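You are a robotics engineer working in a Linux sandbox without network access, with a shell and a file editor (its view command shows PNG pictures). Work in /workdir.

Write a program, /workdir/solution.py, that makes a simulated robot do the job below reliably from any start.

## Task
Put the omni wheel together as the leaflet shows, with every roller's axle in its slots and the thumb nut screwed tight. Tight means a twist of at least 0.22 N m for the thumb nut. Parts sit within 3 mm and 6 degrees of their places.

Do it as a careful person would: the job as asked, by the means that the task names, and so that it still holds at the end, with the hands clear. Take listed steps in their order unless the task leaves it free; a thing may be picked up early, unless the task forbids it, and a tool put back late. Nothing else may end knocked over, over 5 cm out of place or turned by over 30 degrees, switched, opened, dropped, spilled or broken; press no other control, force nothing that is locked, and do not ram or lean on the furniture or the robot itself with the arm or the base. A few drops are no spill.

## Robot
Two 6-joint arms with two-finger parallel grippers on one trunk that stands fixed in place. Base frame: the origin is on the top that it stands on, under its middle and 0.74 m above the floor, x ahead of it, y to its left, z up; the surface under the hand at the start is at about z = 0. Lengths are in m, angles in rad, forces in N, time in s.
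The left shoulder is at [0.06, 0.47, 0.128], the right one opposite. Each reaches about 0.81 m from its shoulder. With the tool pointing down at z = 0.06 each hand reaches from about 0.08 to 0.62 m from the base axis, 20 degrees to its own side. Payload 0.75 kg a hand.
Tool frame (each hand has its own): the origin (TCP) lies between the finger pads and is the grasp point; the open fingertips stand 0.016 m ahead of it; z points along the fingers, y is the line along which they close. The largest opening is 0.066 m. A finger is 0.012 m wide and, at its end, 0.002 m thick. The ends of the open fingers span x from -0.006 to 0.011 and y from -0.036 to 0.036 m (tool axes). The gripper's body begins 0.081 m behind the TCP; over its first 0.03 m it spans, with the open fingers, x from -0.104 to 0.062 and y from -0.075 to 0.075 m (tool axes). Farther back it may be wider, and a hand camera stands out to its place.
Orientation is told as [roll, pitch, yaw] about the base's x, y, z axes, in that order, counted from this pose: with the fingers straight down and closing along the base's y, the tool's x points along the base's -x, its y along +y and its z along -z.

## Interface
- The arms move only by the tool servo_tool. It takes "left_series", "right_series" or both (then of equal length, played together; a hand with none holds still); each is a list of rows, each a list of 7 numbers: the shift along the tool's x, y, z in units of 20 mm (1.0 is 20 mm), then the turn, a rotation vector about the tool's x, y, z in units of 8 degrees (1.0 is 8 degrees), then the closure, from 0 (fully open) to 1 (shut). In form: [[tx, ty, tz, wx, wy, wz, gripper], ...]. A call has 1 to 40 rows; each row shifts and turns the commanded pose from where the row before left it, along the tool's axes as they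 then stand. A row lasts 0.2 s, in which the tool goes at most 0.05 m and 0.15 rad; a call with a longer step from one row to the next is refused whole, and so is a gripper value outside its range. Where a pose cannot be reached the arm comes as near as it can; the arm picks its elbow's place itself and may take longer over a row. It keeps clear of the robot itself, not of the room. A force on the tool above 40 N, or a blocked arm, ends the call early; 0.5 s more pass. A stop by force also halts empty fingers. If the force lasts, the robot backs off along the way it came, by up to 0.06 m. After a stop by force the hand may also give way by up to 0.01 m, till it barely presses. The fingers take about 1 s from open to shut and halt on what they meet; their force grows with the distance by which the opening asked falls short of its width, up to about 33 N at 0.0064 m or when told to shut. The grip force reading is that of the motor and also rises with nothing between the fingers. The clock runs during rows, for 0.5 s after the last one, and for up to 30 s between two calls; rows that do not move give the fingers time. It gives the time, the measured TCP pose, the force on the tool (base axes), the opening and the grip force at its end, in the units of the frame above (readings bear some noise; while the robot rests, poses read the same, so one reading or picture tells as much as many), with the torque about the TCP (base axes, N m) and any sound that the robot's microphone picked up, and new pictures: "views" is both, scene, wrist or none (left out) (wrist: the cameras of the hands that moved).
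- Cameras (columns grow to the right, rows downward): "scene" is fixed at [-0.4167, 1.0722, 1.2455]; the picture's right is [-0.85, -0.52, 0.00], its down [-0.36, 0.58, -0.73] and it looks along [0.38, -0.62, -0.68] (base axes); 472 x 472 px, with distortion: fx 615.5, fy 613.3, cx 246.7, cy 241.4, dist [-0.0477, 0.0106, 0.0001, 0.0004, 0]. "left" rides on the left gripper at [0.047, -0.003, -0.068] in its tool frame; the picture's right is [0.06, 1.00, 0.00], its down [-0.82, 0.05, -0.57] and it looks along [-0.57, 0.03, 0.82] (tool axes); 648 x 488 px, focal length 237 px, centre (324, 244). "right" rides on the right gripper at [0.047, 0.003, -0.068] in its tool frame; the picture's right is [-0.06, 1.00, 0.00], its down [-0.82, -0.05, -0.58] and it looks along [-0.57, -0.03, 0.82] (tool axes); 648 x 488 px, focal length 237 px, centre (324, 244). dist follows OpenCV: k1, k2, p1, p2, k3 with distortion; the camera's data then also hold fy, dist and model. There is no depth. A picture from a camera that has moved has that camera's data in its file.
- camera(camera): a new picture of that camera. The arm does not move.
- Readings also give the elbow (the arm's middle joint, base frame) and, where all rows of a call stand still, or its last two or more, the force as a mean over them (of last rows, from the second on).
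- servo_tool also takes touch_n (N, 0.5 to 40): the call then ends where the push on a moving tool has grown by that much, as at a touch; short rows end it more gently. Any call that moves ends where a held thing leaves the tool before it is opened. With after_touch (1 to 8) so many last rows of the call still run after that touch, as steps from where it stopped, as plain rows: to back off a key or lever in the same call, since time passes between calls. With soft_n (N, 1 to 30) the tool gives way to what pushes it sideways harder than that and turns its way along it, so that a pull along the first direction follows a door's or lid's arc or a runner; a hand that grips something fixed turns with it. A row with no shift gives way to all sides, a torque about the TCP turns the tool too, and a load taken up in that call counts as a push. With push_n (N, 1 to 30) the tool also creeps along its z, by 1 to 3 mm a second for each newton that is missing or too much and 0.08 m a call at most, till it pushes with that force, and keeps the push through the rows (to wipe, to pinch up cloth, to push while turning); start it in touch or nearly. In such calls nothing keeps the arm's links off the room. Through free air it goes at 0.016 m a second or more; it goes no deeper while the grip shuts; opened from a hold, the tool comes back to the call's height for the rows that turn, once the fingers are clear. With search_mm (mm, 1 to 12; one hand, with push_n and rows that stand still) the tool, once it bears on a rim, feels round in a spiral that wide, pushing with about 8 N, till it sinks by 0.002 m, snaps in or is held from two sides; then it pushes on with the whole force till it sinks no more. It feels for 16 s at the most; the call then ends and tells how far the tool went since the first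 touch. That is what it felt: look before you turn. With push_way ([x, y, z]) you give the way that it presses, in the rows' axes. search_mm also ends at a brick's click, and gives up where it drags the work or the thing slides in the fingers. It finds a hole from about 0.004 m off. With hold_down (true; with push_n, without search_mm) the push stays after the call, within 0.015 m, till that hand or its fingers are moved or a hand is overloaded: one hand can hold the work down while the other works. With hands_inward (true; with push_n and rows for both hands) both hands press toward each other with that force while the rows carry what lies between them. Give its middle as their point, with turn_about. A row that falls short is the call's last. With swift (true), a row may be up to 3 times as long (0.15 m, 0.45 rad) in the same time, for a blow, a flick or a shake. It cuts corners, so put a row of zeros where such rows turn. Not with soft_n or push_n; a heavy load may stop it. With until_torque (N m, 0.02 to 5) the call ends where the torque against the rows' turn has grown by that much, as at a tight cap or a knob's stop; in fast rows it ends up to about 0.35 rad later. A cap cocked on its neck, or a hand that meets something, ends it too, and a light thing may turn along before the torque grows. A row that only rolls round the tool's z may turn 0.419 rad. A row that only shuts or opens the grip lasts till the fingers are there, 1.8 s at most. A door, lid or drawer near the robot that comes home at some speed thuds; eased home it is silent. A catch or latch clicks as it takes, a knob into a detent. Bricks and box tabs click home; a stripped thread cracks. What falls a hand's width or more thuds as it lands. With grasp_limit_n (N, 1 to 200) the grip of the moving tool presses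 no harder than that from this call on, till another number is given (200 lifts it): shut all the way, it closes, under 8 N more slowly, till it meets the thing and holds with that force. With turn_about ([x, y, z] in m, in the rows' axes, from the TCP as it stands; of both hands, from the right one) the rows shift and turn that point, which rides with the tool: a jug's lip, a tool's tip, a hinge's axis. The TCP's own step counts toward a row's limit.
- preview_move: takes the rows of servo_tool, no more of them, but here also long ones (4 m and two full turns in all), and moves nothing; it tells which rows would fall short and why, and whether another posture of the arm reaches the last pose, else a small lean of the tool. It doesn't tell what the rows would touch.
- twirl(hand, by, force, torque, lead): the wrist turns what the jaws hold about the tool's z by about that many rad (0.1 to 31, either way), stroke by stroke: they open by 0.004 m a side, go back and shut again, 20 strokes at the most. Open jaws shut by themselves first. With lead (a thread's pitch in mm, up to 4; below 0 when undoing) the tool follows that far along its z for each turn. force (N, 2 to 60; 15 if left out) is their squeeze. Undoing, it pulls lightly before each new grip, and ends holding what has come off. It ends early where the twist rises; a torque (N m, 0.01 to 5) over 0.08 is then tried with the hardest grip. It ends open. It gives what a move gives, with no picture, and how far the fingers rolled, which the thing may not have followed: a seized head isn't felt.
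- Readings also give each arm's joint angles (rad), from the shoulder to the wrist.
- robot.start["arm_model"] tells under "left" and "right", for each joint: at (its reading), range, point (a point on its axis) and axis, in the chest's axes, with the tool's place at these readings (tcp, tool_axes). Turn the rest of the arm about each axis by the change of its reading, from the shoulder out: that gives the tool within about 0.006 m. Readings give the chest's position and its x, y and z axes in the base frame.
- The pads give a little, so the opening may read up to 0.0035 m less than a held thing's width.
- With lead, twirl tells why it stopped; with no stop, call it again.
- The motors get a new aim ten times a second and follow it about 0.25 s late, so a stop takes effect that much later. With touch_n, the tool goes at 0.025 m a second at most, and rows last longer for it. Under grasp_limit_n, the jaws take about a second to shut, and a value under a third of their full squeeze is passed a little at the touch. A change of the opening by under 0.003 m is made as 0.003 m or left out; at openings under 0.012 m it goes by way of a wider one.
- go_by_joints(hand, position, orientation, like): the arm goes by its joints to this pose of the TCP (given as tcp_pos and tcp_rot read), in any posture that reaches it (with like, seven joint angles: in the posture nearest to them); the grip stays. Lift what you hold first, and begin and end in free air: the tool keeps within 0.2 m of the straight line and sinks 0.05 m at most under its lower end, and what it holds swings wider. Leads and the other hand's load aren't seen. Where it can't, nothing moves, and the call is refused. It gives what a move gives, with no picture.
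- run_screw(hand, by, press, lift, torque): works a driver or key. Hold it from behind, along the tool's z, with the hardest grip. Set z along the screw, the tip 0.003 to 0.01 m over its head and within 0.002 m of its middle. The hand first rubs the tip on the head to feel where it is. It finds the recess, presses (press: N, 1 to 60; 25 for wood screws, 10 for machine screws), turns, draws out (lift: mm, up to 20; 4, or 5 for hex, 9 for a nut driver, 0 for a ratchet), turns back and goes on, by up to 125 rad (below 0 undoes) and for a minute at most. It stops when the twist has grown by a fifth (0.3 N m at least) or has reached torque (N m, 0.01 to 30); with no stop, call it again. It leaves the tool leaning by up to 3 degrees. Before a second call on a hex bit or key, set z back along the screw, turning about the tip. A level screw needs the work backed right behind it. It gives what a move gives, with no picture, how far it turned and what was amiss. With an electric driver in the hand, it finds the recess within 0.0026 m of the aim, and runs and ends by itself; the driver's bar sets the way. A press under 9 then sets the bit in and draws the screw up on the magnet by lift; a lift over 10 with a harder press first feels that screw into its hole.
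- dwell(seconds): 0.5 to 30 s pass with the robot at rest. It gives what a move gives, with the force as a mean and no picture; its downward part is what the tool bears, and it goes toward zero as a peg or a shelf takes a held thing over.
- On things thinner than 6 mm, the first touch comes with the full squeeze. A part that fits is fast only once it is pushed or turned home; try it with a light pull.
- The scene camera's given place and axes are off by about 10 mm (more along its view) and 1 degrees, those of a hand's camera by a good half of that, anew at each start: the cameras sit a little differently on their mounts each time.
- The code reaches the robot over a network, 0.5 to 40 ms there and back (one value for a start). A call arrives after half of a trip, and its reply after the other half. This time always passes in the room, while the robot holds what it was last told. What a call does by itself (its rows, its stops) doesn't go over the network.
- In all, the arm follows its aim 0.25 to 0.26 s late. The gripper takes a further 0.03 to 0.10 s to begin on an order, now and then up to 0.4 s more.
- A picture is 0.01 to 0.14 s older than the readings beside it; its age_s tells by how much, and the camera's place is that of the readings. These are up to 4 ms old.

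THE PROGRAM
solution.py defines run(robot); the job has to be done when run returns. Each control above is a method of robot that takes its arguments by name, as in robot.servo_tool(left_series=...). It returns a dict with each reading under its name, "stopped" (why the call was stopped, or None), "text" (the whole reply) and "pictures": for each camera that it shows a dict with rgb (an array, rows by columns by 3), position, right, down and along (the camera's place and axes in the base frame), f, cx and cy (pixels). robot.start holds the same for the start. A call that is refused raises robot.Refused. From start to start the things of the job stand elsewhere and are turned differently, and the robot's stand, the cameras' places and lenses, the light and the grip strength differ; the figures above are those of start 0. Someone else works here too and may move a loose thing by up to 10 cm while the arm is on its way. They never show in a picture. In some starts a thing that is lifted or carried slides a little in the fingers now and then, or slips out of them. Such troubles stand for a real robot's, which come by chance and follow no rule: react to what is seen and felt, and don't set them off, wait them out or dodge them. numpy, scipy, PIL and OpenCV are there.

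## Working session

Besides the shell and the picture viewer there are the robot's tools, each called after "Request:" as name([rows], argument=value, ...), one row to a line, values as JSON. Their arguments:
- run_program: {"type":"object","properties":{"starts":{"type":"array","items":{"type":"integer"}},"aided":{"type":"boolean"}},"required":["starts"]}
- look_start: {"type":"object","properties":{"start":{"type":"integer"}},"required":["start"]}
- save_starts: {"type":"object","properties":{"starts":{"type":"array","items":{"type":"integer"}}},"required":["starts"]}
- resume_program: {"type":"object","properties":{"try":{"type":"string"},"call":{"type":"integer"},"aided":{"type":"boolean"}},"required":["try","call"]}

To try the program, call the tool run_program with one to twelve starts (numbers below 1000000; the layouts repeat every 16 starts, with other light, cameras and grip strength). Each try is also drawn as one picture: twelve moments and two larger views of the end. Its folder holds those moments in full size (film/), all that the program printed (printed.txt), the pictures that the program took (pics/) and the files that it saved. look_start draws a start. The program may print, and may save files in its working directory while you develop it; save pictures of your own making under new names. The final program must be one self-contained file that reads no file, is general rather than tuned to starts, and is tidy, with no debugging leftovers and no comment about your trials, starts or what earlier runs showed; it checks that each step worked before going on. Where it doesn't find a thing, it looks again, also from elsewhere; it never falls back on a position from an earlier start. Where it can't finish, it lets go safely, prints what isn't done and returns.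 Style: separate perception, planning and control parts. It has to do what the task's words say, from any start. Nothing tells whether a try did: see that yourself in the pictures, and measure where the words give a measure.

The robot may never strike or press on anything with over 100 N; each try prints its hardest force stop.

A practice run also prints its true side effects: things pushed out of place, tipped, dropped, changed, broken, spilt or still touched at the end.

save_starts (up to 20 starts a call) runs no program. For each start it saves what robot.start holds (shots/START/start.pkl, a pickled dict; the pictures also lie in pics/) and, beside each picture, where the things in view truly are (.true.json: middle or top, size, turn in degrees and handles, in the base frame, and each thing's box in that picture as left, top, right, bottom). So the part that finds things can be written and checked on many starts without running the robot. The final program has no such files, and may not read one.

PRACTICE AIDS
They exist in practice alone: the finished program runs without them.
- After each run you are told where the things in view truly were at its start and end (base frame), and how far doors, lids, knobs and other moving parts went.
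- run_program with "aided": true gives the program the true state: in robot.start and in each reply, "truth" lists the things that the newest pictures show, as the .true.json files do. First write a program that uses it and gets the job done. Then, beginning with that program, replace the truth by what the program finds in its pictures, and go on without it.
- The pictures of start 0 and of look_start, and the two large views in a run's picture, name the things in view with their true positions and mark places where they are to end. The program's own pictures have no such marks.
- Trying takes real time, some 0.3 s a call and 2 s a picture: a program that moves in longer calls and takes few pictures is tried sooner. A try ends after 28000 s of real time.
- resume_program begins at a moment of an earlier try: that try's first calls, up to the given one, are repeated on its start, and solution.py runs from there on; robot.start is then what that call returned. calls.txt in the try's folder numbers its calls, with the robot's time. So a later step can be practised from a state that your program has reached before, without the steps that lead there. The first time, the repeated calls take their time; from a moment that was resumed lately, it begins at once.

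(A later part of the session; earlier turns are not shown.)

```bash
cd /workdir; cat src/c_perception.py
```

```text
# ======================================================================================
# Perception: one picture at a time
# ======================================================================================

WORK_AREA = (-80.0, 660.0, -600.0, 600.0)       # x from, x to, y from, y to
MAP_CELL = 3.0
LONG_REACH = (5, 4, 3, 2, 1.5, 1, 1)            # pixels within which a fit looks for edges, stage by stage


def sample(image, pixels):
    """Interpolated values of an image at pixel positions of any shape."""
    flat = pixels.reshape(-1, 2).astype(np.float32)
    grid = np.resize(flat, (-(-len(flat) // 1024), 1024, 2))
    values = cv2.remap(image, grid, None, cv2.INTER_LINEAR, borderMode=cv2.BORDER_CONSTANT)
    return values.reshape(-1, *image.shape[2:])[:len(flat)].reshape(pixels.shape[:-1] + image.shape[2:])


@dataclass
class Fit:
    pose: np.ndarray            # of the part in the camera's axes
    certainty: np.ndarray       # inverse covariance of its twist
    support: float              # share of its visible edge points that lie on an edge of the picture
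    count: int                  # how many do


class View:
    """A picture of a hand's camera, with the arm's state when it was taken."""

    def __init__(self, picture, joints, opening, eye, blocked=()):
        self.rgb, self.focal = picture["rgb"], picture["f"]
        self.centre = np.array([picture["cx"], picture["cy"]]) - 0.5
        self.joints, self.opening, self.eye = joints, opening, eye
        self.blocked = blocked      # further convex blocks, in the tool's axes, that are in the way

    @property
    def pose(self):
        return self.eye.pose(self.joints)

    def project(self, points):
        return points[..., :2] / np.maximum(points[..., 2:], 3.0) * self.focal + self.centre

    def pixels_of(self, points):
        """Where points of the base frame show."""
        return self.project(carry(inverse(self.pose), points))

    def point_at(self, pixel, height):
        """Where a pixel's ray meets a level plane."""
        pose = self.pose
        ray = pose[:3, :3] @ np.r_[(pixel - self.centre) / self.focal, 1]
        return pose[:3, 3] + ray * (height - pose[2, 3]) / min(ray[2], -1e-3)

    @cached_property
    def clear(self):
        """1 where the hand does not block the sight."""
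        mask = np.ones(self.rgb.shape[:2], np.uint8)
        fingers = [block for part in FINGER_BLOCKS for block in on_both_fingers(part, self.opening)]
        for block in (*fingers, *self.blocked):
            corners = self.project(carry(inverse(self.eye.mount), block))
            cv2.fillConvexPoly(mask, cv2.convexHull(np.round(corners).astype(np.int32)), 0)
        return cv2.erode(mask, np.ones((7, 7)), borderValue=0).astype(np.float32)

    @cached_property
    def image(self):
        """The picture, smoothed a little and brought to a common brightness."""
        level = np.percentile(self.rgb[:190:4, ::4, 1], 60)
        return cv2.GaussianBlur(self.rgb.astype(np.float32), (0, 0), 0.6) * np.float32(130 / max(level, 30))

    @cached_property
    def glare(self):
        """1 near overexposed spots, whose edges seem to lie farther out than they do."""
        return cv2.dilate((self.rgb.min(2) > 215).astype(np.float32), np.ones((7, 7)))

    @cached_property
    def tint(self):
        """Logarithms of red over green and of blue over green."""
        logs = np.log(cv2.GaussianBlur(self.rgb.astype(np.float32), (0, 0), 1.0) + 4)
        return logs[..., ::2] - logs[..., 1:2]

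    def coloured(self, name):
        """1 where the picture has the table's colour, or one that differs from it as a part's does."""
        red, blue = np.moveaxis(self.tint - self.eye.table_tint, -1, 0)
        if name == "table":
            mask = np.hypot(red, blue) < 0.19
        elif name == "orange":
            mask = (red > 0.72) & (blue < -0.3)
        elif name == "brass":
            mask = (red > 0.2) & (red < 0.65) & (blue < -0.6)
        else:
            mask = (blue > 0.45) & (blue - red > 0.5)
        return mask.astype(np.float32)

    @cached_property
    def orangeness(self):
        red, blue = np.moveaxis(self.tint - self.eye.table_tint, -1, 0)
        return (np.clip((red - 0.55) / 0.35, 0, 1) * np.clip((-blue - 0.1) / 0.3, 0, 1)).astype(np.float32)

    def orange_step(self, pixels, normals, depths=(2,)):
        """How much more orange the picture is inside an outline, at any of these depths, than just outside."""
        inside = np.max([sample(self.orangeness, pixels - depth * normals) for depth in depths], 0)
        return inside - sample(self.orangeness, pixels + 2 * normals)

    @cached_property
    def grain(self):
        """Edge direction of every pixel, as a vector of twice its angle; weak edges are short."""
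        gx, gy = (cv2.Sobel(self.image, -1, *order) / 8 for order in ((1, 0), (0, 1)))
        xx, yy, xy = (gx * gx).sum(2), (gy * gy).sum(2), (gx * gy).sum(2)
        return cv2.GaussianBlur(np.dstack([xx - yy, 2 * xy]) / (xx + yy + 80)[..., None], (0, 0), 1.3)

    def normals(self, pose, points, directions):
        """Pixels of edge points, the edges' outward normals, and the pixels that a millimetre of edge takes."""
        pixels = self.project(carry(pose, points))
        along = self.project(carry(pose, points + directions)) - pixels
        normals = unit(along)[..., ::-1] * [-1, 1]
        inward = ((pixels - self.project(pose[:3, 3])) * normals).sum(1) < 0
        return pixels, np.where(inward[:, None], -normals, normals), np.linalg.norm(along, axis=-1)

    def visible(self, shape, pose, cover=(), masked=True):
        """Which of a part's contour points show. The cover lists other shapes with their poses."""
        eye = inverse(pose)[:3, 3]
        points, directions = shape.contour(eye)
        pixels, _, length = self.normals(pose, points, directions)
        seen = (pixels > 4).all(1) & (pixels < np.array(self.rgb.shape[1::-1]) - 5).all(1)
        seen &= length * carry(pose, points)[:, 2] / self.focal > 0.2
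        if masked:
            seen &= sample(self.clear, pixels) > 0.5
        for other, where, grow in [(shape, pose, -0.3)] + [(*item, 1.0) for item in cover]:
            if seen.any():
                local = inverse(where)
                seen[seen] = ~other.hides(carry(local @ pose, points[seen]), local[:3, 3], grow)
        return seen

    def nearest_edges(self, pixels, normals, reach, orange):
        """Offset along each normal to the likeliest edge, or outline of something orange, and its strength."""
        offsets = np.arange(-1, 1.001, 1 / (2 * np.ceil(2.2 * reach + 1))) * np.ceil(2.2 * reach + 1)
        line = pixels[:, None] + normals[:, None] * offsets[:, None]
        beside = normals[:, None, ::-1] * [-1, 1]
        profile = sum(sample(self.image, line + k * beside) for k in (-1, 0, 1)) / 3
        slope = np.linalg.norm(profile[:, 2:] - profile[:, :-2], axis=2)
        before, here, after = slope[:, :-2], slope[:, 1:-1], slope[:, 2:]
        peak = (here > before) & (here >= after)
        place = offsets[2:-2] + peak * 0.25 * (before - after) / np.minimum(before - 2 * here + after, -1e-6)
        if orange:
            step = self.orange_step(line[:, 2:-2], normals[:, None], depths=(2, 4))
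            here = np.minimum(here, 40) * np.clip(2 * step - 0.4, 0, 1)
        best = np.arange(len(pixels)), (here * peak * np.exp(-0.5 * (place / reach) ** 2)).argmax(1)
        return place[best], (here * peak)[best]

    def fit(self, shape, start, spread, cover=(), masked=True, reaches=(3, 2, 1.3, 1, 1)):
        """Moves a part's pose until its edges lie on the picture's. The spread bounds it around the start."""
        pose, prior = start, np.diag(1 / np.asarray(spread, float) ** 2)
        for stage, reach in enumerate(reaches):
            if stage % 2 == 0:
                seen = self.visible(shape, pose, cover, masked)
            if seen.sum() < 12:
                return Fit(pose, np.zeros((6, 6)), 0.0, 0)
            points, directions = (part[seen] for part in shape.contour(inverse(pose)[:3, 3]))
            pixels, normals, _ = self.normals(pose, points, directions)
            offsets, strength = self.nearest_edges(pixels, normals, reach, shape.orange)
            targets = pixels + normals * offsets[:, None]
            trust = (strength > 5) * strength ** 2 / (strength ** 2 + 15 ** 2)
            for _ in range(3):
                placed = carry(pose, points)
                miss = ((targets - self.project(placed)) * normals).sum(1)
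                depth = np.maximum(placed[:, 2:], 3.0)
                pull = np.c_[normals, -(normals * placed[:, :2] / depth).sum(1)] * self.focal / depth @ pose[:3, :3]
                rows = np.c_[np.cross(points, pull), pull]
                weight = trust / (1 + (miss / (0.5 * reach)) ** 2) / 0.7 ** 2
                certainty = rows.T @ (rows * weight[:, None])
                pose = pose @ twisted(np.linalg.solve(
                    certainty + prior, rows.T @ (weight * miss) + prior @ twist_between(pose, start)))
        tolerance = np.maximum(0.6, (0.45 if shape.orange else 0.25) * self.focal / depth[:, 0])
        agree = (strength > 5) & (np.abs(miss) < tolerance + 0.8 * sample(self.glare, pixels))
        return Fit(pose, certainty, float(agree.mean()), int(agree.sum()))

    def firm_fit(self, shape, start, spread, cover=()):
        """A fit that is taken up again, with a longer reach, if it has come to rest beside the edges."""
        found = self.fit(shape, start, spread, cover)
        if not 0.25 < found.support < 0.8:
            return found
        return max(found, self.fit(shape, found.pose, spread, cover, reaches=LONG_REACH), key=lambda fit: fit.support)

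    def either_way_up(self, found, spread):
        """A fit of the nut, or of the nut turned over if that explains more edges; only its collar tells."""
        over = self.fit(SHAPES["nut"], found.pose @ NUT_OVER, spread)
        better = max(found, over, key=lambda fit: fit.count * fit.support ** 0.7)
        return replace(better, support=max(found.support, over.support))

    def search(self, shape, poses, shifts, cover=()):
        """The pose whose edges agree best with the picture, of the given ones moved by each of the shifts."""
        best, best_score = poses[0], -np.inf
        for pose in poses:
            seen = np.flatnonzero(self.visible(shape, pose, cover))
            if len(seen) < 12:
                continue
            points, directions = (part[seen[::1 + len(seen) // 130]] for part in shape.contour(inverse(pose)[:3, 3]))
            normals = self.normals(pose, points, directions)[1]
            pixels = self.project(carry(pose, points) + shifts[:, None])
            if shape.orange:
                agreement = self.orange_step(pixels, normals)
            else:
                nx, ny = normals.T
                agreement = (sample(self.grain, pixels) * np.c_[nx * nx - ny * ny, 2 * nx * ny]).sum(2)
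            score = agreement.sum(1) / (len(points) + 15)
            if score.max() > best_score:
                best, best_score = shift(*shifts[score.argmax()]) @ pose, score.max()
        return best

    def shifts_around(self, pose, sideways, deep):
        """A grid of shifts across and along the line of sight to a pose, in steps of about two pixels."""
        sight, distance = unit(pose[:3, 3]), np.linalg.norm(pose[:3, 3])
        right = unit(np.cross([0, 1, 0], sight))
        step = max(2.2 * pose[2, 3] / self.focal, sideways / 9)
        across = np.arange(-np.ceil(sideways / step), np.ceil(sideways / step) + 1) * step
        along = np.linspace(-deep, deep, 1 + 2 * int(deep / (0.03 * distance) + 0.5)) * (deep > 0.015 * distance)
        return np.array(list(product(across, across, along))) @ np.array([right, np.cross(sight, right), sight])

    def from_above(self, mask, height):
        """A mask of the picture as a map of the work area on a level plane; rows are y, columns x."""
        x0, x1, y0, y1 = WORK_AREA
        plane = np.array([[MAP_CELL, 0, x0], [0, MAP_CELL, y0], [0, 0, height], [0, 0, 1]])
        lens = np.array([[self.focal, 0, self.centre[0]], [0, self.focal, self.centre[1]], [0, 0, 1]])
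        mapping = lens @ (inverse(self.pose) @ plane)[:3]
        size = int((x1 - x0) / MAP_CELL), int((y1 - y0) / MAP_CELL)
        depth = mapping[2, 0] * np.arange(size[0]) + mapping[2, 1] * np.arange(size[1])[:, None] + mapping[2, 2]
        flags = cv2.INTER_LINEAR | cv2.WARP_INVERSE_MAP
        return cv2.warpPerspective(mask, mapping, size, flags=flags) * (depth > 20).astype(np.float32)

    def outline_mask(self, points):
        """1 within the outline of these points of the base frame."""
        mask = np.zeros(self.rgb.shape[:2], np.float32)
        corners = np.clip(self.pixels_of(points), -2e4, 2e4)
        return cv2.fillConvexPoly(mask, cv2.convexHull(np.round(corners).astype(np.int32)), 1.0)


def find_mount(views):
    """The camera's true pose on its hand, from the open fingers in several pictures."""
    first, told = views[0], views[0].eye.mount
    mean = np.mean([view.rgb for view in views], 0)
    blend = View({"rgb": mean, "f": first.focal, "cx": first.centre[0] + 0.5, "cy": first.centre[1] + 0.5},
                 first.joints, first.opening, first.eye)
    points = np.vstack(on_both_fingers(FINGER_EDGES[:, :3], first.opening))
    directions = np.vstack(on_both_fingers(FINGER_EDGES[:, 3:], 0))
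    along = blend.project(carry(inverse(told), points + directions)) - blend.project(carry(inverse(told), points))
    normals = unit(along)[:, ::-1] * [-1, 1] * np.r_[np.ones(36), -np.ones(30), -np.ones(36), np.ones(30)][:, None]
    grey = np.sqrt(cv2.GaussianBlur(mean.mean(2).astype(np.float32), (0, 0), 0.8) * 255)
    slope = np.dstack([cv2.Sobel(grey, -1, 1, 0), cv2.Sobel(grey, -1, 0, 1)]) / 8
    slope = cv2.GaussianBlur(slope / (np.linalg.norm(slope, axis=2, keepdims=True) + 6), (0, 0), 2.5)
    across = np.arange(-15, 15.1, 1.25)
    shifts = np.array(list(product(across, across, np.arange(-27, 27.1, 1.8))))
    pixels = blend.project(carry(inverse(told), points[::3]).astype(np.float32) + shifts[:, None].astype(np.float32))
    start = shift(*shifts[(sample(slope, pixels) * normals[::3]).sum((1, 2)).argmax()]) @ inverse(told)
    fingers = Shape([np.c_[points, directions]], [prism(polygon(1, 3), 0, 1)])
    found = blend.fit(fingers, start, [0.02] * 3 + [10] * 3, masked=False, reaches=LONG_REACH)
    return inverse(found.pose) if found.support > 0.5 else told


def find_table_tint(views):
    """The commonest tint on the middle of the table."""
    grid = np.array(list(product(np.arange(100, 400, 6.0), np.arange(-350, 350, 6.0), [0])))
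    tints = np.vstack([sample(view.tint, pixels)[sample(view.clear, pixels) > 0.5]
                       for view in views for pixels in [view.pixels_of(grid)]])
    middle = np.median(tints, 0)
    for _ in range(3):
        middle = np.median(tints[np.linalg.norm(tints - middle, axis=1) < 0.2], 0)
    return middle


def match_pattern(wanted, known, patterns, least=0.55):
    """Places on a map where a pattern of +1 (wanted) and -1 (not wanted) fits: (score, x, y, pattern)."""
    signed = (2 * wanted - 1) * known
    scores = []
    for pattern in patterns:
        weight = pattern / np.where(pattern > 0, 2 * (pattern > 0).sum(), 2 * (pattern < 0).sum())
        weight = weight.astype(np.float32)
        seen = cv2.filter2D(known, -1, np.abs(weight), borderType=cv2.BORDER_CONSTANT)
        scores.append(cv2.filter2D(signed, -1, weight, borderType=cv2.BORDER_CONSTANT) / np.maximum(seen, 0.8))
    best = np.max(scores, 0)
    smooth = cv2.GaussianBlur(best, (0, 0), 1.0) + best
    peaks = np.argwhere((best > least) & (smooth == cv2.dilate(smooth, np.ones((15, 15)))))
    return sorted(((float(best[r, c]), WORK_AREA[0] + c * MAP_CELL, WORK_AREA[2] + r * MAP_CELL,
                    int(np.argmax([s[r, c] for s in scores]))) for r, c in peaks), reverse=True)


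def polar_grid(radius):
    steps = np.arange(-np.ceil(radius / MAP_CELL), np.ceil(radius / MAP_CELL) + 1) * MAP_CELL
    x, y = np.meshgrid(steps, steps)
    return np.hypot(x, y), np.arctan2(y, x)


def star_pattern(yaw):
    radius, angle = polar_grid(84)
    from_pocket = np.abs(wrap(angle - yaw, STEP))
    in_pocket = (radius * np.sin(from_pocket) < POCKET_HALF - 6) & (radius > CORE + 10)
    on_head = (radius * np.sin(from_pocket) > POCKET_HALF + 1) & (radius < RIM - 2)
    return (on_head | ((radius < CORE - 2) & (radius > 9))) * 1.0 - (in_pocket & (radius < 76)) - (
        (radius > 76) & (radius < 80))


def disc_pattern(inner, outer, clear_from, clear_to):
    radius = polar_grid(clear_to)[0]
    return ((radius >= inner) & (radius < outer)) * 1.0 - ((radius > clear_from) & (radius < clear_to))


def silhouette(view, name, on_table):
    """1 where a picture may show a star or the nut."""
    if name == "nut" and not on_table:
        return view.coloured("brass")
    if name == "blue":
        return np.maximum(view.coloured("blue"), view.coloured("orange"))
    others = ("table", "orange") if name == "nut" else ("table", "orange", "blue")
    return 1 - np.max([view.coloured(colour) for colour in others], 0)


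def propose(views, ignored, name, base, on_table=True):
    """Scores and likely poses of a star or of the nut that stands at the given height, best first."""
    if name == "blue":
        height, patterns = 20, [disc_pattern(10, 60, 74, 84)]
    elif name == "nut":
        height, patterns = NUT_MIDDLE, [disc_pattern(5 * on_table, 15, 25, 33)]
    else:
        height, patterns = 10, [star_pattern(k * STEP / 6) for k in range(6)]
    known = np.array([view.from_above(view.clear * (1 - mask), base + height) for view, mask in zip(views, ignored)])
    wanted = np.array([view.from_above(silhouette(view, name, on_table), base + height) for view in views])
    share, seen = (wanted * known).sum(0) / (known.sum(0) + 1e-6), np.minimum(known.sum(0) / min(len(views), 2), 1)
    peaks = match_pattern(share, seen, patterns, 0.45 if on_table else 0.2)
    return [(score, shift(x, y, base) @ turn(2, k * STEP / 6)) for score, x, y, k in peaks]


def tumbled(pose, most, step, spins):
    """A pose tilted all ways by up to an angle, in steps, and each of these turned by the spins (all in degrees)."""
    steps = np.arange(-(most // step), most // step + 1) * step * DEG
    tilts = [twisted(np.r_[x, y, 0, 0, 0, 0]) for x, y in product(steps, steps) if np.hypot(x, y) < (most + 1) * DEG]
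    tilts = pose @ shift(z=10) @ np.array(tilts) @ shift(z=-10)
    return (tilts[:, None] @ turn(2, np.array(spins) * DEG)).reshape(-1, 4, 4)


def orange_spots(view, ignore):
    """Middles of orange spots that are about as large as a roller and wholly in sight."""
    mask = cv2.morphologyEx((view.coloured("orange") * (1 - ignore)).astype(np.uint8), cv2.MORPH_OPEN, np.ones((3, 3)))
    count, _, stats, middles = cv2.connectedComponentsWithStats(mask)
    camera, spots = view.pose, []
    for k in range(1, count):
        point = view.point_at(middles[k], HOLDER_SEAT)
        sight = camera[:3, :3].T @ (point - camera[:3, 3])
        area = stats[k, cv2.CC_STAT_AREA] * sight[2] ** 3 / np.linalg.norm(sight) / view.focal ** 2
        inside = WORK_AREA[0] < point[0] < WORK_AREA[1] and WORK_AREA[2] < point[1] < WORK_AREA[3]
        if inside and 400 < area < 1500 and sample(view.clear, middles[k]) > 0.5:
            spots.append(middles[k])
    return spots


def orange_share(view, roller, cover=()):
    """How much of the open sight to a roller, given in the camera's axes, is orange."""
    points = carry(roller, [(x, y, z) for x, y in polygon(7, 4) for z in (-12, -6, 0, 6, 12)])
    towards = points - unit(points) * BARREL
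    seen = sample(view.clear, view.project(points)) > 0.5
    for shape, pose in cover:
        seen &= ~shape.hides(carry(inverse(pose), towards), inverse(pose)[:3, 3], 0.0)
    return float(sample(view.coloured("orange"), view.project(points[seen])).mean()) if seen.sum() > 3 else 0.0


def find_leaflet(views):
    """The leaflet's pose: the table must end along its foot and go on beside it."""
    lean = LEAFLET_DEPTH / 2 / LEAFLET_HEIGHT
    across = np.linspace(-1, 1, 12) * (LEAFLET_HALF - 12)
    board = [(lean * z, y, z) for y in across for z in (8, 30, 90)]
    table = [(x, y, 0) for y in across for x in (-12, -28)]
    table += [(x, side * (LEAFLET_HALF + gap), 0) for side in (-1, 1) for gap in (10, 28) for x in (-5, 0, 5)]
    points, sign = np.array(board + table), np.r_[-np.ones(len(board)) * 0.7, np.ones(len(table))]
    maps = [(2 * view.coloured("table") - 1) * view.clear for view in views]
    best, size = np.array([480.0, 0.0, 0.0]), np.array([160.0, 240.0, 36 * DEG])
    for _ in range(4):
        trials = best + size * np.array(list(product(*(np.linspace(-1, 1, n) for n in (17, 13, 13)))))
        poses = turn(2, trials[:, 2])
        poses[:, :2, 3] = trials[:, :2]
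        placed = carry(poses, points)
        score = sum(sample(signed, view.pixels_of(placed)) @ sign for view, signed in zip(views, maps))
        best, size = trials[score.argmax()], size / 2.5
    return shift(*best[:2]) @ turn(2, best[2])
```

```bash
cd /workdir; cat src/d_world.py
```

```text
# ======================================================================================
# Perception: what all the pictures add up to
# ======================================================================================

STARS = ("hub", "blue", "black")
MAST = ((0, 0, 50, 75), (-5, 0, 32, 900))                    # the robot's own, as pillars
ARM_FOOT = 100, 220                                          # radius and height of the pillar round a shoulder
FLAT = np.array([0.06, 0.06, 0.1, 10.0, 10.0, 10.0])        # spread of a star's fit around a rough guess
LOOSE = np.array([0.2, 0.2, 0.2, 12.0, 12.0, 12.0])         # the same for a part that has fallen


class Eye:
    """A hand's camera, and the errors between the joint angles read and the hand's true pose."""

    SPREAD = np.r_[np.array([1.2, 1.2, 1.2, 2.5, 2.5, 2.5]) * DEG,      # joint offsets
                   np.array([0.27, 0.27, 0.01]) * DEG, 3.5, 2.5, 1.6,   # seat of the arm on the trunk
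                   np.array([0.1, 0.1, 0.2]) * DEG, 0.4, 0.5, 1.2]      # seat of the fingers on the wrist

    def __init__(self, arm, picture):
        self.shoulder = arm.shoulder
        axes = Rotation.from_matrix(np.c_[picture["right"], picture["down"], picture["along"]]).as_matrix()
        self.mount = inverse(tool_pose(arm.shoulder, arm.joints)) @ pose_of(axes, 1000 * picture["position"])
        self.errors = np.r_[np.zeros(12), np.sign(arm.shoulder[1]) * 0.17 * DEG, 0, 0, 0.87, 0, 0]
        self.table_tint = np.zeros(2, np.float32)

    def base(self, errors):
        return shift(*self.shoulder) @ twisted(errors[6:12])

    def tool(self, joints, errors=None):
        """The fingers' true pose at these readings."""
        errors = self.errors if errors is None else errors
        return self.base(errors) @ tool_pose(np.zeros(3), joints + errors[:6]) @ twisted(errors[12:])

    def pose(self, joints, errors=None):
        return self.tool(joints, errors) @ self.mount

    def joints(self, tool):
        """The readings at which the fingers truly have this pose."""
        wanted = inverse(self.base(self.errors)) @ tool @ inverse(twisted(self.errors[12:]))
        return joints_for(np.zeros(3), wanted) - self.errors[:6]

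    def coaxial(self, tool):
        """The finger pose near the given one in which the wrist rolls about the given one's z axis."""
        return tool @ twisted(self.errors[12:] * [1, 1, 0, 1, 0, 0])


class Calibration:
    """A Kalman filter over both arms' errors and the places of the stars, which stand level."""

    FLOOR = np.array([0.06 * DEG] * 3 + [0.2] * 3) ** 2
    UNKNOWN = np.array([60.0, 60.0, 0.5]) ** 2

    def __init__(self, eyes):
        self.eyes, self.size = eyes, len(Eye.SPREAD)
        self.places = np.zeros((len(STARS), 3))
        self.covariance = np.diag(np.r_[np.tile(Eye.SPREAD ** 2, len(eyes)), np.tile(self.UNKNOWN, len(STARS))])

    def place_rows(self, name):
        return len(self.eyes) * self.size + 3 * STARS.index(name) + np.arange(3)

    def loosen(self, name, variance):
        rows = self.place_rows(name)
        self.covariance[rows, rows] += variance

    def relax(self):
        """Lets the arms' errors drift a little."""
        rows = np.arange(len(self.eyes) * self.size)
        self.covariance[rows, rows] += np.tile(Eye.SPREAD / 15, len(self.eyes)) ** 2

    def restart(self, name, pose):
        self.places[STARS.index(name)] = *pose[:2, 3], heading(pose[:, 0])
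        self.loosen(name, self.UNKNOWN)

    def pose(self, name, base):
        x, y, yaw = self.places[STARS.index(name)]
        return shift(x, y, base) @ turn(2, yaw)

    def update(self, view, name, base, found):
        """Takes in a star's fit. Returns False, changing nothing, if it disagrees with what is known."""
        used = np.r_[self.eyes.index(view.eye) * self.size + np.arange(self.size), self.place_rows(name)]
        before = np.r_[np.concatenate([eye.errors for eye in self.eyes]), self.places.ravel()]

        def miss(values):
            star = shift(*values[-3:-1], base) @ turn(2, values[-1])
            return twist_between(found.pose, inverse(view.eye.pose(view.joints, values[:-3])) @ star)

        noise = np.linalg.inv(found.certainty + np.diag(1 / (10 * FLAT) ** 2)) + np.diag(self.FLOOR)
        state = before
        for _ in range(2):
            here = miss(state[used])
            rows = np.zeros((6, len(before)))
            rows[:, used] = np.array([miss(state[used] + 1e-5 * step) - here for step in np.eye(len(used))]).T / 1e-5
            surprise = rows @ (state - before) - here
            inverse_spread = np.linalg.inv(rows @ self.covariance @ rows.T + noise)
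            gain = self.covariance @ rows.T @ inverse_spread
            state = before + gain @ surprise
        if surprise @ inverse_spread @ surprise > 30:
            return False
        self.covariance = self.covariance - gain @ rows @ self.covariance
        self.covariance = (self.covariance + self.covariance.T) / 2
        for k, eye in enumerate(self.eyes):
            eye.errors = state[k * self.size:(k + 1) * self.size]
        self.places = state[len(self.eyes) * self.size:].reshape(-1, 3)
        return True


@dataclass
class Load:
    """A part in a hand, with its pose in the tool's axes."""
    name: str
    pose: np.ndarray
    setbacks: int = 0


class World:
    """What is known of the table: the leaflet, the loose parts and the wheel as it grows."""

    def __init__(self, eyes):
        self.calibration = Calibration(eyes)
        self.leaflet = None
        self.nut = None
        self.fallen = {}                    # poses of stars, or the nut, that are not upright on the table
        self.rollers = []                   # sites of the loose ones
        self.holder_seats = []
        self.placed = set()                 # stars whose place is known
        self.stack = ["hub"]                # what is on the wheel, from the bottom
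        self.filled = {"hub": set(), "blue": set()}
        self.doubted = set()                # filled pockets of the top star that want a close look
        self.tight = False
        self.shunned = []                   # sides and tool poses with which something went wrong

    # ---- the wheel

    @property
    def top(self):
        return [name for name in self.stack if name in STARS][-1]

    def base(self, name):
        return ON_HUB[name][2, 3] if name in self.stack else 0.0

    def pose(self, name):
        return self.fallen.get(name, self.nut if name == "nut" else self.calibration.pose(name, self.base(name)))

    def knows(self, name):
        """Whether such a part is known to lie somewhere."""
        return {"nut": self.pose("nut") is not None, "roller": bool(self.rollers)}.get(name, name in self.placed)

    def hub_under(self, top_pose):
        return top_pose @ inverse(ON_HUB[self.top])

    @property
    def wheel(self):
        """The hub's pose, if it is known."""
        return self.hub_under(self.pose(self.top)) if self.top in self.placed else None

    def wheel_parts(self, hub, but=None):
        """Shapes and poses of what is on a hub."""
        parts = [(SHAPES[name], hub @ ON_HUB[name]) for name in self.stack if name != but]
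        return parts + [(SHAPES["roller"], hub @ ON_HUB[name] @ seat(name, pocket) @ LYING)
                        for name, pockets in self.filled.items() for pocket in pockets if (name, pocket) != but]

    def due(self):
        """The part that goes on next, or None."""
        if len(self.filled.get(self.top, range(5))) < 5:
            return "roller"
        return next((name for name in ON_HUB if name not in self.stack), None)

    def empty_pockets(self):
        return 10 - sum(map(len, self.filled.values()))

    def left_to_do(self):
        rollers = self.empty_pockets() + len(self.doubted)
        steps = [f"seat {rollers} roller(s)"] * (rollers > 0)
        steps += [f"mount the {name} plate" for name in STARS if name not in self.stack]
        return steps + ["put on the nut"] * ("nut" not in self.stack) + ["tighten the nut"] * (not self.tight)

    def touched(self, name):
        self.calibration.loosen(name, np.array([3.0, 3.0, 4 * DEG]) ** 2)

    def add(self, name, pose):
        """Notes that a plate or the nut is on the wheel."""
        self.fallen.pop(name, None)
        self.doubted.clear()
        if name in STARS:
            self.placed.discard(self.top)
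            self.calibration.restart(name, pose)
            self.placed.add(name)
        self.stack.append(name)

    def is_in_place(self, name, pose):
        """Whether a part that fell has slid onto the wheel just as if it had been put there."""
        height = pose[2, 3] - ON_HUB[name][2, 3]
        centred = self.wheel is None or apart(pose, self.wheel) < 5
        seated = slant(pose) < 4 * DEG and -3 < height < 3 + THREAD_START * (name == "nut")
        return name == self.due() and centred and seated

    def take(self, name, pose):
        """Notes that a part has left the table."""
        if name == "roller":
            del self.rollers[np.argmin([apart(site, pose) for site in self.rollers])]
        elif name == "nut":
            self.nut = None
        else:
            self.placed.discard(self.top if name == "hub" else name)

    def lay(self, name, pose):
        """Notes that a part has been put on the table."""
        self.fallen.pop(name, None)
        if name == "roller":
            self.rollers.append(site_of(pose))
        elif name == "nut" and (slant(pose) > 10 * DEG or pose[2, 3] > 10):
            self.fallen[name] = pose
        elif name == "nut":
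            self.nut = pose
        else:
            name, pose = (self.top, pose @ ON_HUB[self.top]) if name == "hub" else (name, pose)
            self.calibration.restart(name, pose)
            self.placed.add(name)

    def pillars(self, wheel, holders=True):
        """Upright cylinders (x, y, radius, height) round everything but the leaflet, with the wheel as given."""
        rows = [*MAST] + [(*eye.shoulder[:2], *ARM_FOOT) for eye in self.calibration.eyes]
        rows += [(*site[:2, 3], 25, site[2, 3] + BARREL) for site in self.rollers]
        rows += [(*place, 38, 24) for place in self.holder_seats if holders]
        rows += [(*self.pose(name)[:2, 3], RIM + 2, HEIGHT[name]) for name in self.placed - {self.top}]
        rows += [(*pose[:2, 3], RIM + 20, STUD_TOP) for name, pose in self.fallen.items() if name in STARS]
        if (nut := self.pose("nut")) is not None:
            x, y, z = nut_middle(nut)
            rows.append((x, y, NUT_RADIUS, z + 5 + 13 * np.sin(slant(nut))))
        if wheel is not None:
            rows += [(*wheel[:2, 3], RIM + 2, 30 if self.top == "hub" else 60), (*wheel[:2, 3], POST_RADIUS, STUD_TOP)]
        return np.array(rows, float)

    # ---- parts that are about where they should be

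    def sight_star(self, view, name, load=None, stray=8.0, least=0.58):
        """A star's pose as this picture shows it, if at least this share of its edges shows, or None."""
        shape, guess = SHAPES[name], inverse(view.pose) @ self.pose(name)
        in_hand = [(SHAPES[load.name], inverse(view.eye.mount) @ load.pose)] if load else []

        def cover(pose):
            return in_hand + (self.wheel_parts(self.hub_under(pose), but=name) if name in self.stack else [])

        swing = 35 if name == self.top and "nut" in self.stack else 10
        turned = guess @ turn(2, np.arange(-swing, swing + 1, 5) * DEG)
        start = view.search(shape, turned, view.shifts_around(guess, stray, stray), cover(guess))
        found = view.firm_fit(shape, start, FLAT, cover(start))
        note("star", name, found)
        if found.support < least or found.count < 70:
            return None
        if not self.calibration.update(view, name, self.base(name), found):
            self.calibration.loosen(name, np.array([10.0, 10.0, 10 * DEG]) ** 2)
            note("moved", name)
            if not self.calibration.update(view, name, self.base(name), found):
                note("rejected", name)
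                return None
        return view.pose @ found.pose

    def sight_roller(self, view, site, cover=(), stray=12.0, swings=(0, -8, 8, -16, 16)):
        """The site of a roller near the given one as this picture shows it, or None."""
        camera = inverse(view.pose)
        cover = [(shape, camera @ pose) for shape, pose in cover]
        turned = camera @ site @ turn(2, np.array(swings) * DEG) @ LYING
        start = view.search(SHAPES["roller"], turned, view.shifts_around(turned[0], stray, stray), cover)
        found = view.fit(SHAPES["roller"], start, [0.12, 0.12, 0.01, 8, 8, 8], cover)
        note("roller", "", found)
        if found.support < 0.6 or found.count < 25 or orange_share(view, found.pose, cover) < 0.6:
            return None
        return site_of(view.pose @ found.pose)

    @staticmethod
    def sight_nut(view, pose, least):
        """The pose of the nut that lies flat near the given one, if at least this share of its edges shows, or None."""
        turned, spread = inverse(view.pose) @ pose @ turn(2, np.array([0, 10, 20]) * DEG), [0.03, 0.03, 0.2, 10, 10, 10]
        start = view.search(SHAPES["nut"], turned, view.shifts_around(turned[0], 12, 12))
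        found = view.either_way_up(view.fit(SHAPES["nut"], start, spread), spread)
        note("nut", "", found)
        return view.pose @ found.pose if found.support > least and found.count > 35 else None

    def sight_started_nut(self, view, hub):
        """The pose of the nut on the stud, in the axes of its final place, or None."""
        place = inverse(view.pose) @ hub @ ON_HUB["nut"]
        turned = place @ turn(2, np.arange(0, 30, 6) * DEG)
        start = view.search(SHAPES["nut"], turned, np.outer(np.arange(-1, 14, 0.5), place[:3, 2]))
        found = view.fit(SHAPES["nut"], start, [0.01, 0.01, 0.2, 0.3, 0.3, 3])
        note("started nut", "", found)
        seen = inverse(place) @ found.pose
        return seen if found.support > 0.52 and found.count > 30 and seen[2, 3] > -NUT_COLLAR / 2 else None

    @staticmethod
    def sight_fallen(view, name, guesses):
        """The pose of a fallen part that is about like one of the guesses, and how many edge points agree."""
        shape, turned = SHAPES[name], inverse(view.pose) @ guesses
        found = view.firm_fit(shape, view.search(shape, turned, view.shifts_around(turned[0], 12, 12)), LOOSE)
        if name == "nut":
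            found = view.either_way_up(found, LOOSE)
        note("fallen", name, found)
        if found.support < 0.66 or found.count < (35 if name == "nut" else 90):
            return None, 0
        return view.pose @ found.pose, found.count

    def sight_load(self, view, load):
        """The pose in the tool's axes of a part in the hand, which may have slid between the pads, or None."""
        shape, camera, pivot = SHAPES[load.name], inverse(view.eye.mount), shift(2, 0, 9)
        spread = [0.1, 0.1, 0.01 if load.name == "roller" else 0.1, 5, 5, 5]
        slides = np.array(list(product(np.arange(-6, 6.1, 1), [0], np.arange(-3, 9.1, 1)))) @ camera[:3, :3].T
        spins = turn(2, np.array([0] if load.name == "roller" else [0, -3, 3, -7, 7]) * DEG)
        best = view.fit(shape, camera @ load.pose, spread)
        merit = best.support
        for swing in np.array([0, -5, 5, -11, 11, -18, 18]) * DEG:
            if merit > 0.78:
                break
            swung = camera @ pivot @ turn(1, swing) @ inverse(pivot) @ load.pose
            found = view.fit(shape, view.search(shape, swung @ spins, slides), spread)
            if found.support - 0.3 * abs(swing) > merit:
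                best, merit = found, found.support - 0.3 * abs(swing)
        note("load", load.name, best)
        if best.support <= (0.46 if shape.orange else 0.55) or best.count < 20:
            return None
        return view.eye.mount @ best.pose

    # ---- parts that may be anywhere

    def masked_out(self, view, wheel=False):
        """1 where the picture shows the leaflet or, if asked, the wheel."""
        mask = view.outline_mask(carry(self.leaflet, [
            (x, y, z) for x, z in ((-6, 0), (LEAFLET_DEPTH / 2, LEAFLET_HEIGHT), (LEAFLET_DEPTH, 0))
            for y in (-LEAFLET_HALF - 6, LEAFLET_HALF + 6)]))
        if wheel and self.top in self.placed:
            height = self.base(self.top) + HEIGHT[self.top]
            mask = np.maximum(mask, view.outline_mask(carry(self.wheel, prism(polygon(RIM + 4, 15), 0, height))))
        return mask

    def locate_star(self, views, name):
        shape, base, best, best_support = SHAPES[name], self.base(name), None, 0.74
        angles = np.arange(8) * STEP / 8 if name == "blue" else np.array([0, -6, 6]) * DEG
        for view in views:
            for _, guess in propose([view], [self.masked_out(view)], name, base)[:3]:
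                turned = inverse(view.pose) @ guess @ turn(2, angles)
                start = view.search(shape, turned, view.shifts_around(turned[0], 12, 20))
                cover = self.wheel_parts(self.hub_under(start), but=name) if name in self.stack[1:] else []
                found = view.firm_fit(shape, start, FLAT, cover)
                pose = view.pose @ found.pose
                if found.support > best_support and found.count > 150 and not self.is_other(name, pose):
                    best, best_support = pose, found.support
        self.placed.discard(name)
        if best is not None:
            self.calibration.restart(name, best)
            unused = views
            for least in (0.86, 0.66):      # the clearest pictures first, so that they can overrule the others
                unused = [view for view in unused if self.sight_star(view, name, stray=35.0, least=least) is None]
            if len(unused) < len(views):
                self.placed.add(name)

    def count_rollers(self, views, in_hand):
        """Casts doubt on those pockets of the wheel's top that do not look as they should."""
        def share(view, pocket):
            camera = inverse(view.pose)
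            cover = [(SHAPES["hub"], camera @ self.wheel)]
            return orange_share(view, camera @ self.pose(self.top) @ seat(self.top, pocket) @ LYING, cover)

        steep = sorted(views, key=lambda view: apart(view.pose, self.wheel))[:4]
        orange = {k for k in range(5) if max(share(view, k) for view in steep) > 0.7}
        numberings = [{(pocket + k) % 5 for pocket in self.filled[self.top]} for k in range(5)]
        filled = max(numberings, key=lambda pockets: len(pockets & orange))
        if len(self.rollers) + in_hand.count("roller") >= self.empty_pockets():
            orange &= filled
        self.doubted = orange | filled if self.doubted else orange ^ filled
        self.filled[self.top] = orange | filled

    def locate_fallen(self, views, name):
        """Looks for a star or the nut that lies tilted or on something; two pictures must agree on it."""
        ignored, most = [self.masked_out(view) for view in views], 0
        guesses = [item for base in range(0, 81, 16) for item in propose(views, ignored, name, base, on_table=False)]
        guesses = [guess for _, guess in sorted(guesses, key=lambda item: -item[0]) if not self.is_other(name, guess)]
        tilts = (90, 15, (0, 15)) if name == "nut" else (30, 10, range(0, 72, 9) if name == "blue" else (0, -7, 7))
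        for _ in range(3):
            if not guesses or most:
                break
            guess = guesses[0]
            guesses = [other for other in guesses if apart(other, guess) > 30]
            middle = carry(guess, [[0, 0, 10]])
            near = sorted((view for view in views if sample(view.clear, view.pixels_of(middle)) > 0.5),
                          key=lambda view: np.linalg.norm(view.pose[:3, 3] - middle))[:6]
            for view in near:
                pose, _ = self.sight_fallen(view, name, tumbled(guess, *tilts))
                if pose is not None and not self.is_other(name, pose):
                    counts = [self.sight_fallen(other, name, pose[None])[1] for other in near]
                    if np.count_nonzero(counts) > 1 and sum(counts) > most:
                        self.fallen[name], most = pose, sum(counts)

    def is_other(self, name, pose):
        """Whether what looks like a grey star at this pose is the other grey star."""
        twin = {"hub": "black", "black": "hub"}.get(name)
        return twin in self.placed and apart(pose, self.pose(twin)) < 15

    def locate_nut(self, views):
        self.nut, best, nearest = None, None, np.inf
        for view in views:
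            for _, guess in propose([view], [self.masked_out(view, wheel=True)], "nut", 0.0)[:3]:
                pose = self.sight_nut(view, guess, least=0.68)
                if pose is None or any(apart(pose, self.pose(name)) < RIM for name in self.placed):
                    continue
                lie, middle = np.eye(4) if pose[2, 2] > 0 else NUT_UPSIDE_DOWN, nut_middle(pose)
                height, distance = nut_middle(lie)[2], np.linalg.norm(middle - view.pose[:3, 3])
                if abs(middle[2] - height) < 0.05 * distance and distance < nearest:
                    place = view.point_at(view.pixels_of(middle[None])[0], height)
                    best, nearest = shift(*place[:2]) @ turn(2, heading(pose[:, 0])) @ lie, distance
        if best is not None:
            self.lay("nut", best)

    def locate_rollers(self, views):
        spots = [(view, view.point_at(pixel, HOLDER_SEAT))
                 for view in views for pixel in orange_spots(view, self.masked_out(view, wheel=True))]
        self.rollers = []
        for view, point in sorted(spots, key=lambda spot: np.linalg.norm(spot[1] - spot[0].pose[:3, 3])):
            if all(apart(shift(*point), site) > 24 for site in self.rollers):
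                site = self.sight_roller(view, shift(*point), stray=4.0, swings=np.arange(0, 180, 15))
                if site is not None:
                    middle = view.point_at(view.pixels_of(site[None, :3, 3])[0], HOLDER_SEAT)
                    self.rollers.append(shift(*middle) @ turn(2, heading(site[:, 0])))
        self.holder_seats += [site[:2, 3] for site in self.rollers
                              if all(np.linalg.norm(site[:2, 3] - place) > 20 for place in self.holder_seats)]

    def survey(self, views, in_hand=()):
        """Finds all that is loose or on top of the wheel. Returns the names of what it misses."""
        if self.leaflet is None:
            self.leaflet = find_leaflet(views)
        self.calibration.relax()
        self.fallen = {}
        for name in STARS:
            if (name == self.top or name not in self.stack) and name not in in_hand:
                self.locate_star(views, name)
        self.leaflet = find_leaflet(views)
        self.locate_rollers(views)
        if self.top in self.placed and self.top in self.filled:
            self.count_rollers(views, in_hand)
        if "nut" not in in_hand:
            self.locate_nut(views)
        if self.knows("nut") and "nut" in self.stack:
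            self.stack.remove("nut")
        wanted = [self.top] + [name for name in ON_HUB if name not in self.stack]
        wanted += ["roller"] * self.empty_pockets()
        for name in (*self.placed, *in_hand, *["nut"] * self.knows("nut"), *["roller"] * len(self.rollers)):
            if name in wanted:
                wanted.remove(name)
        return wanted
```

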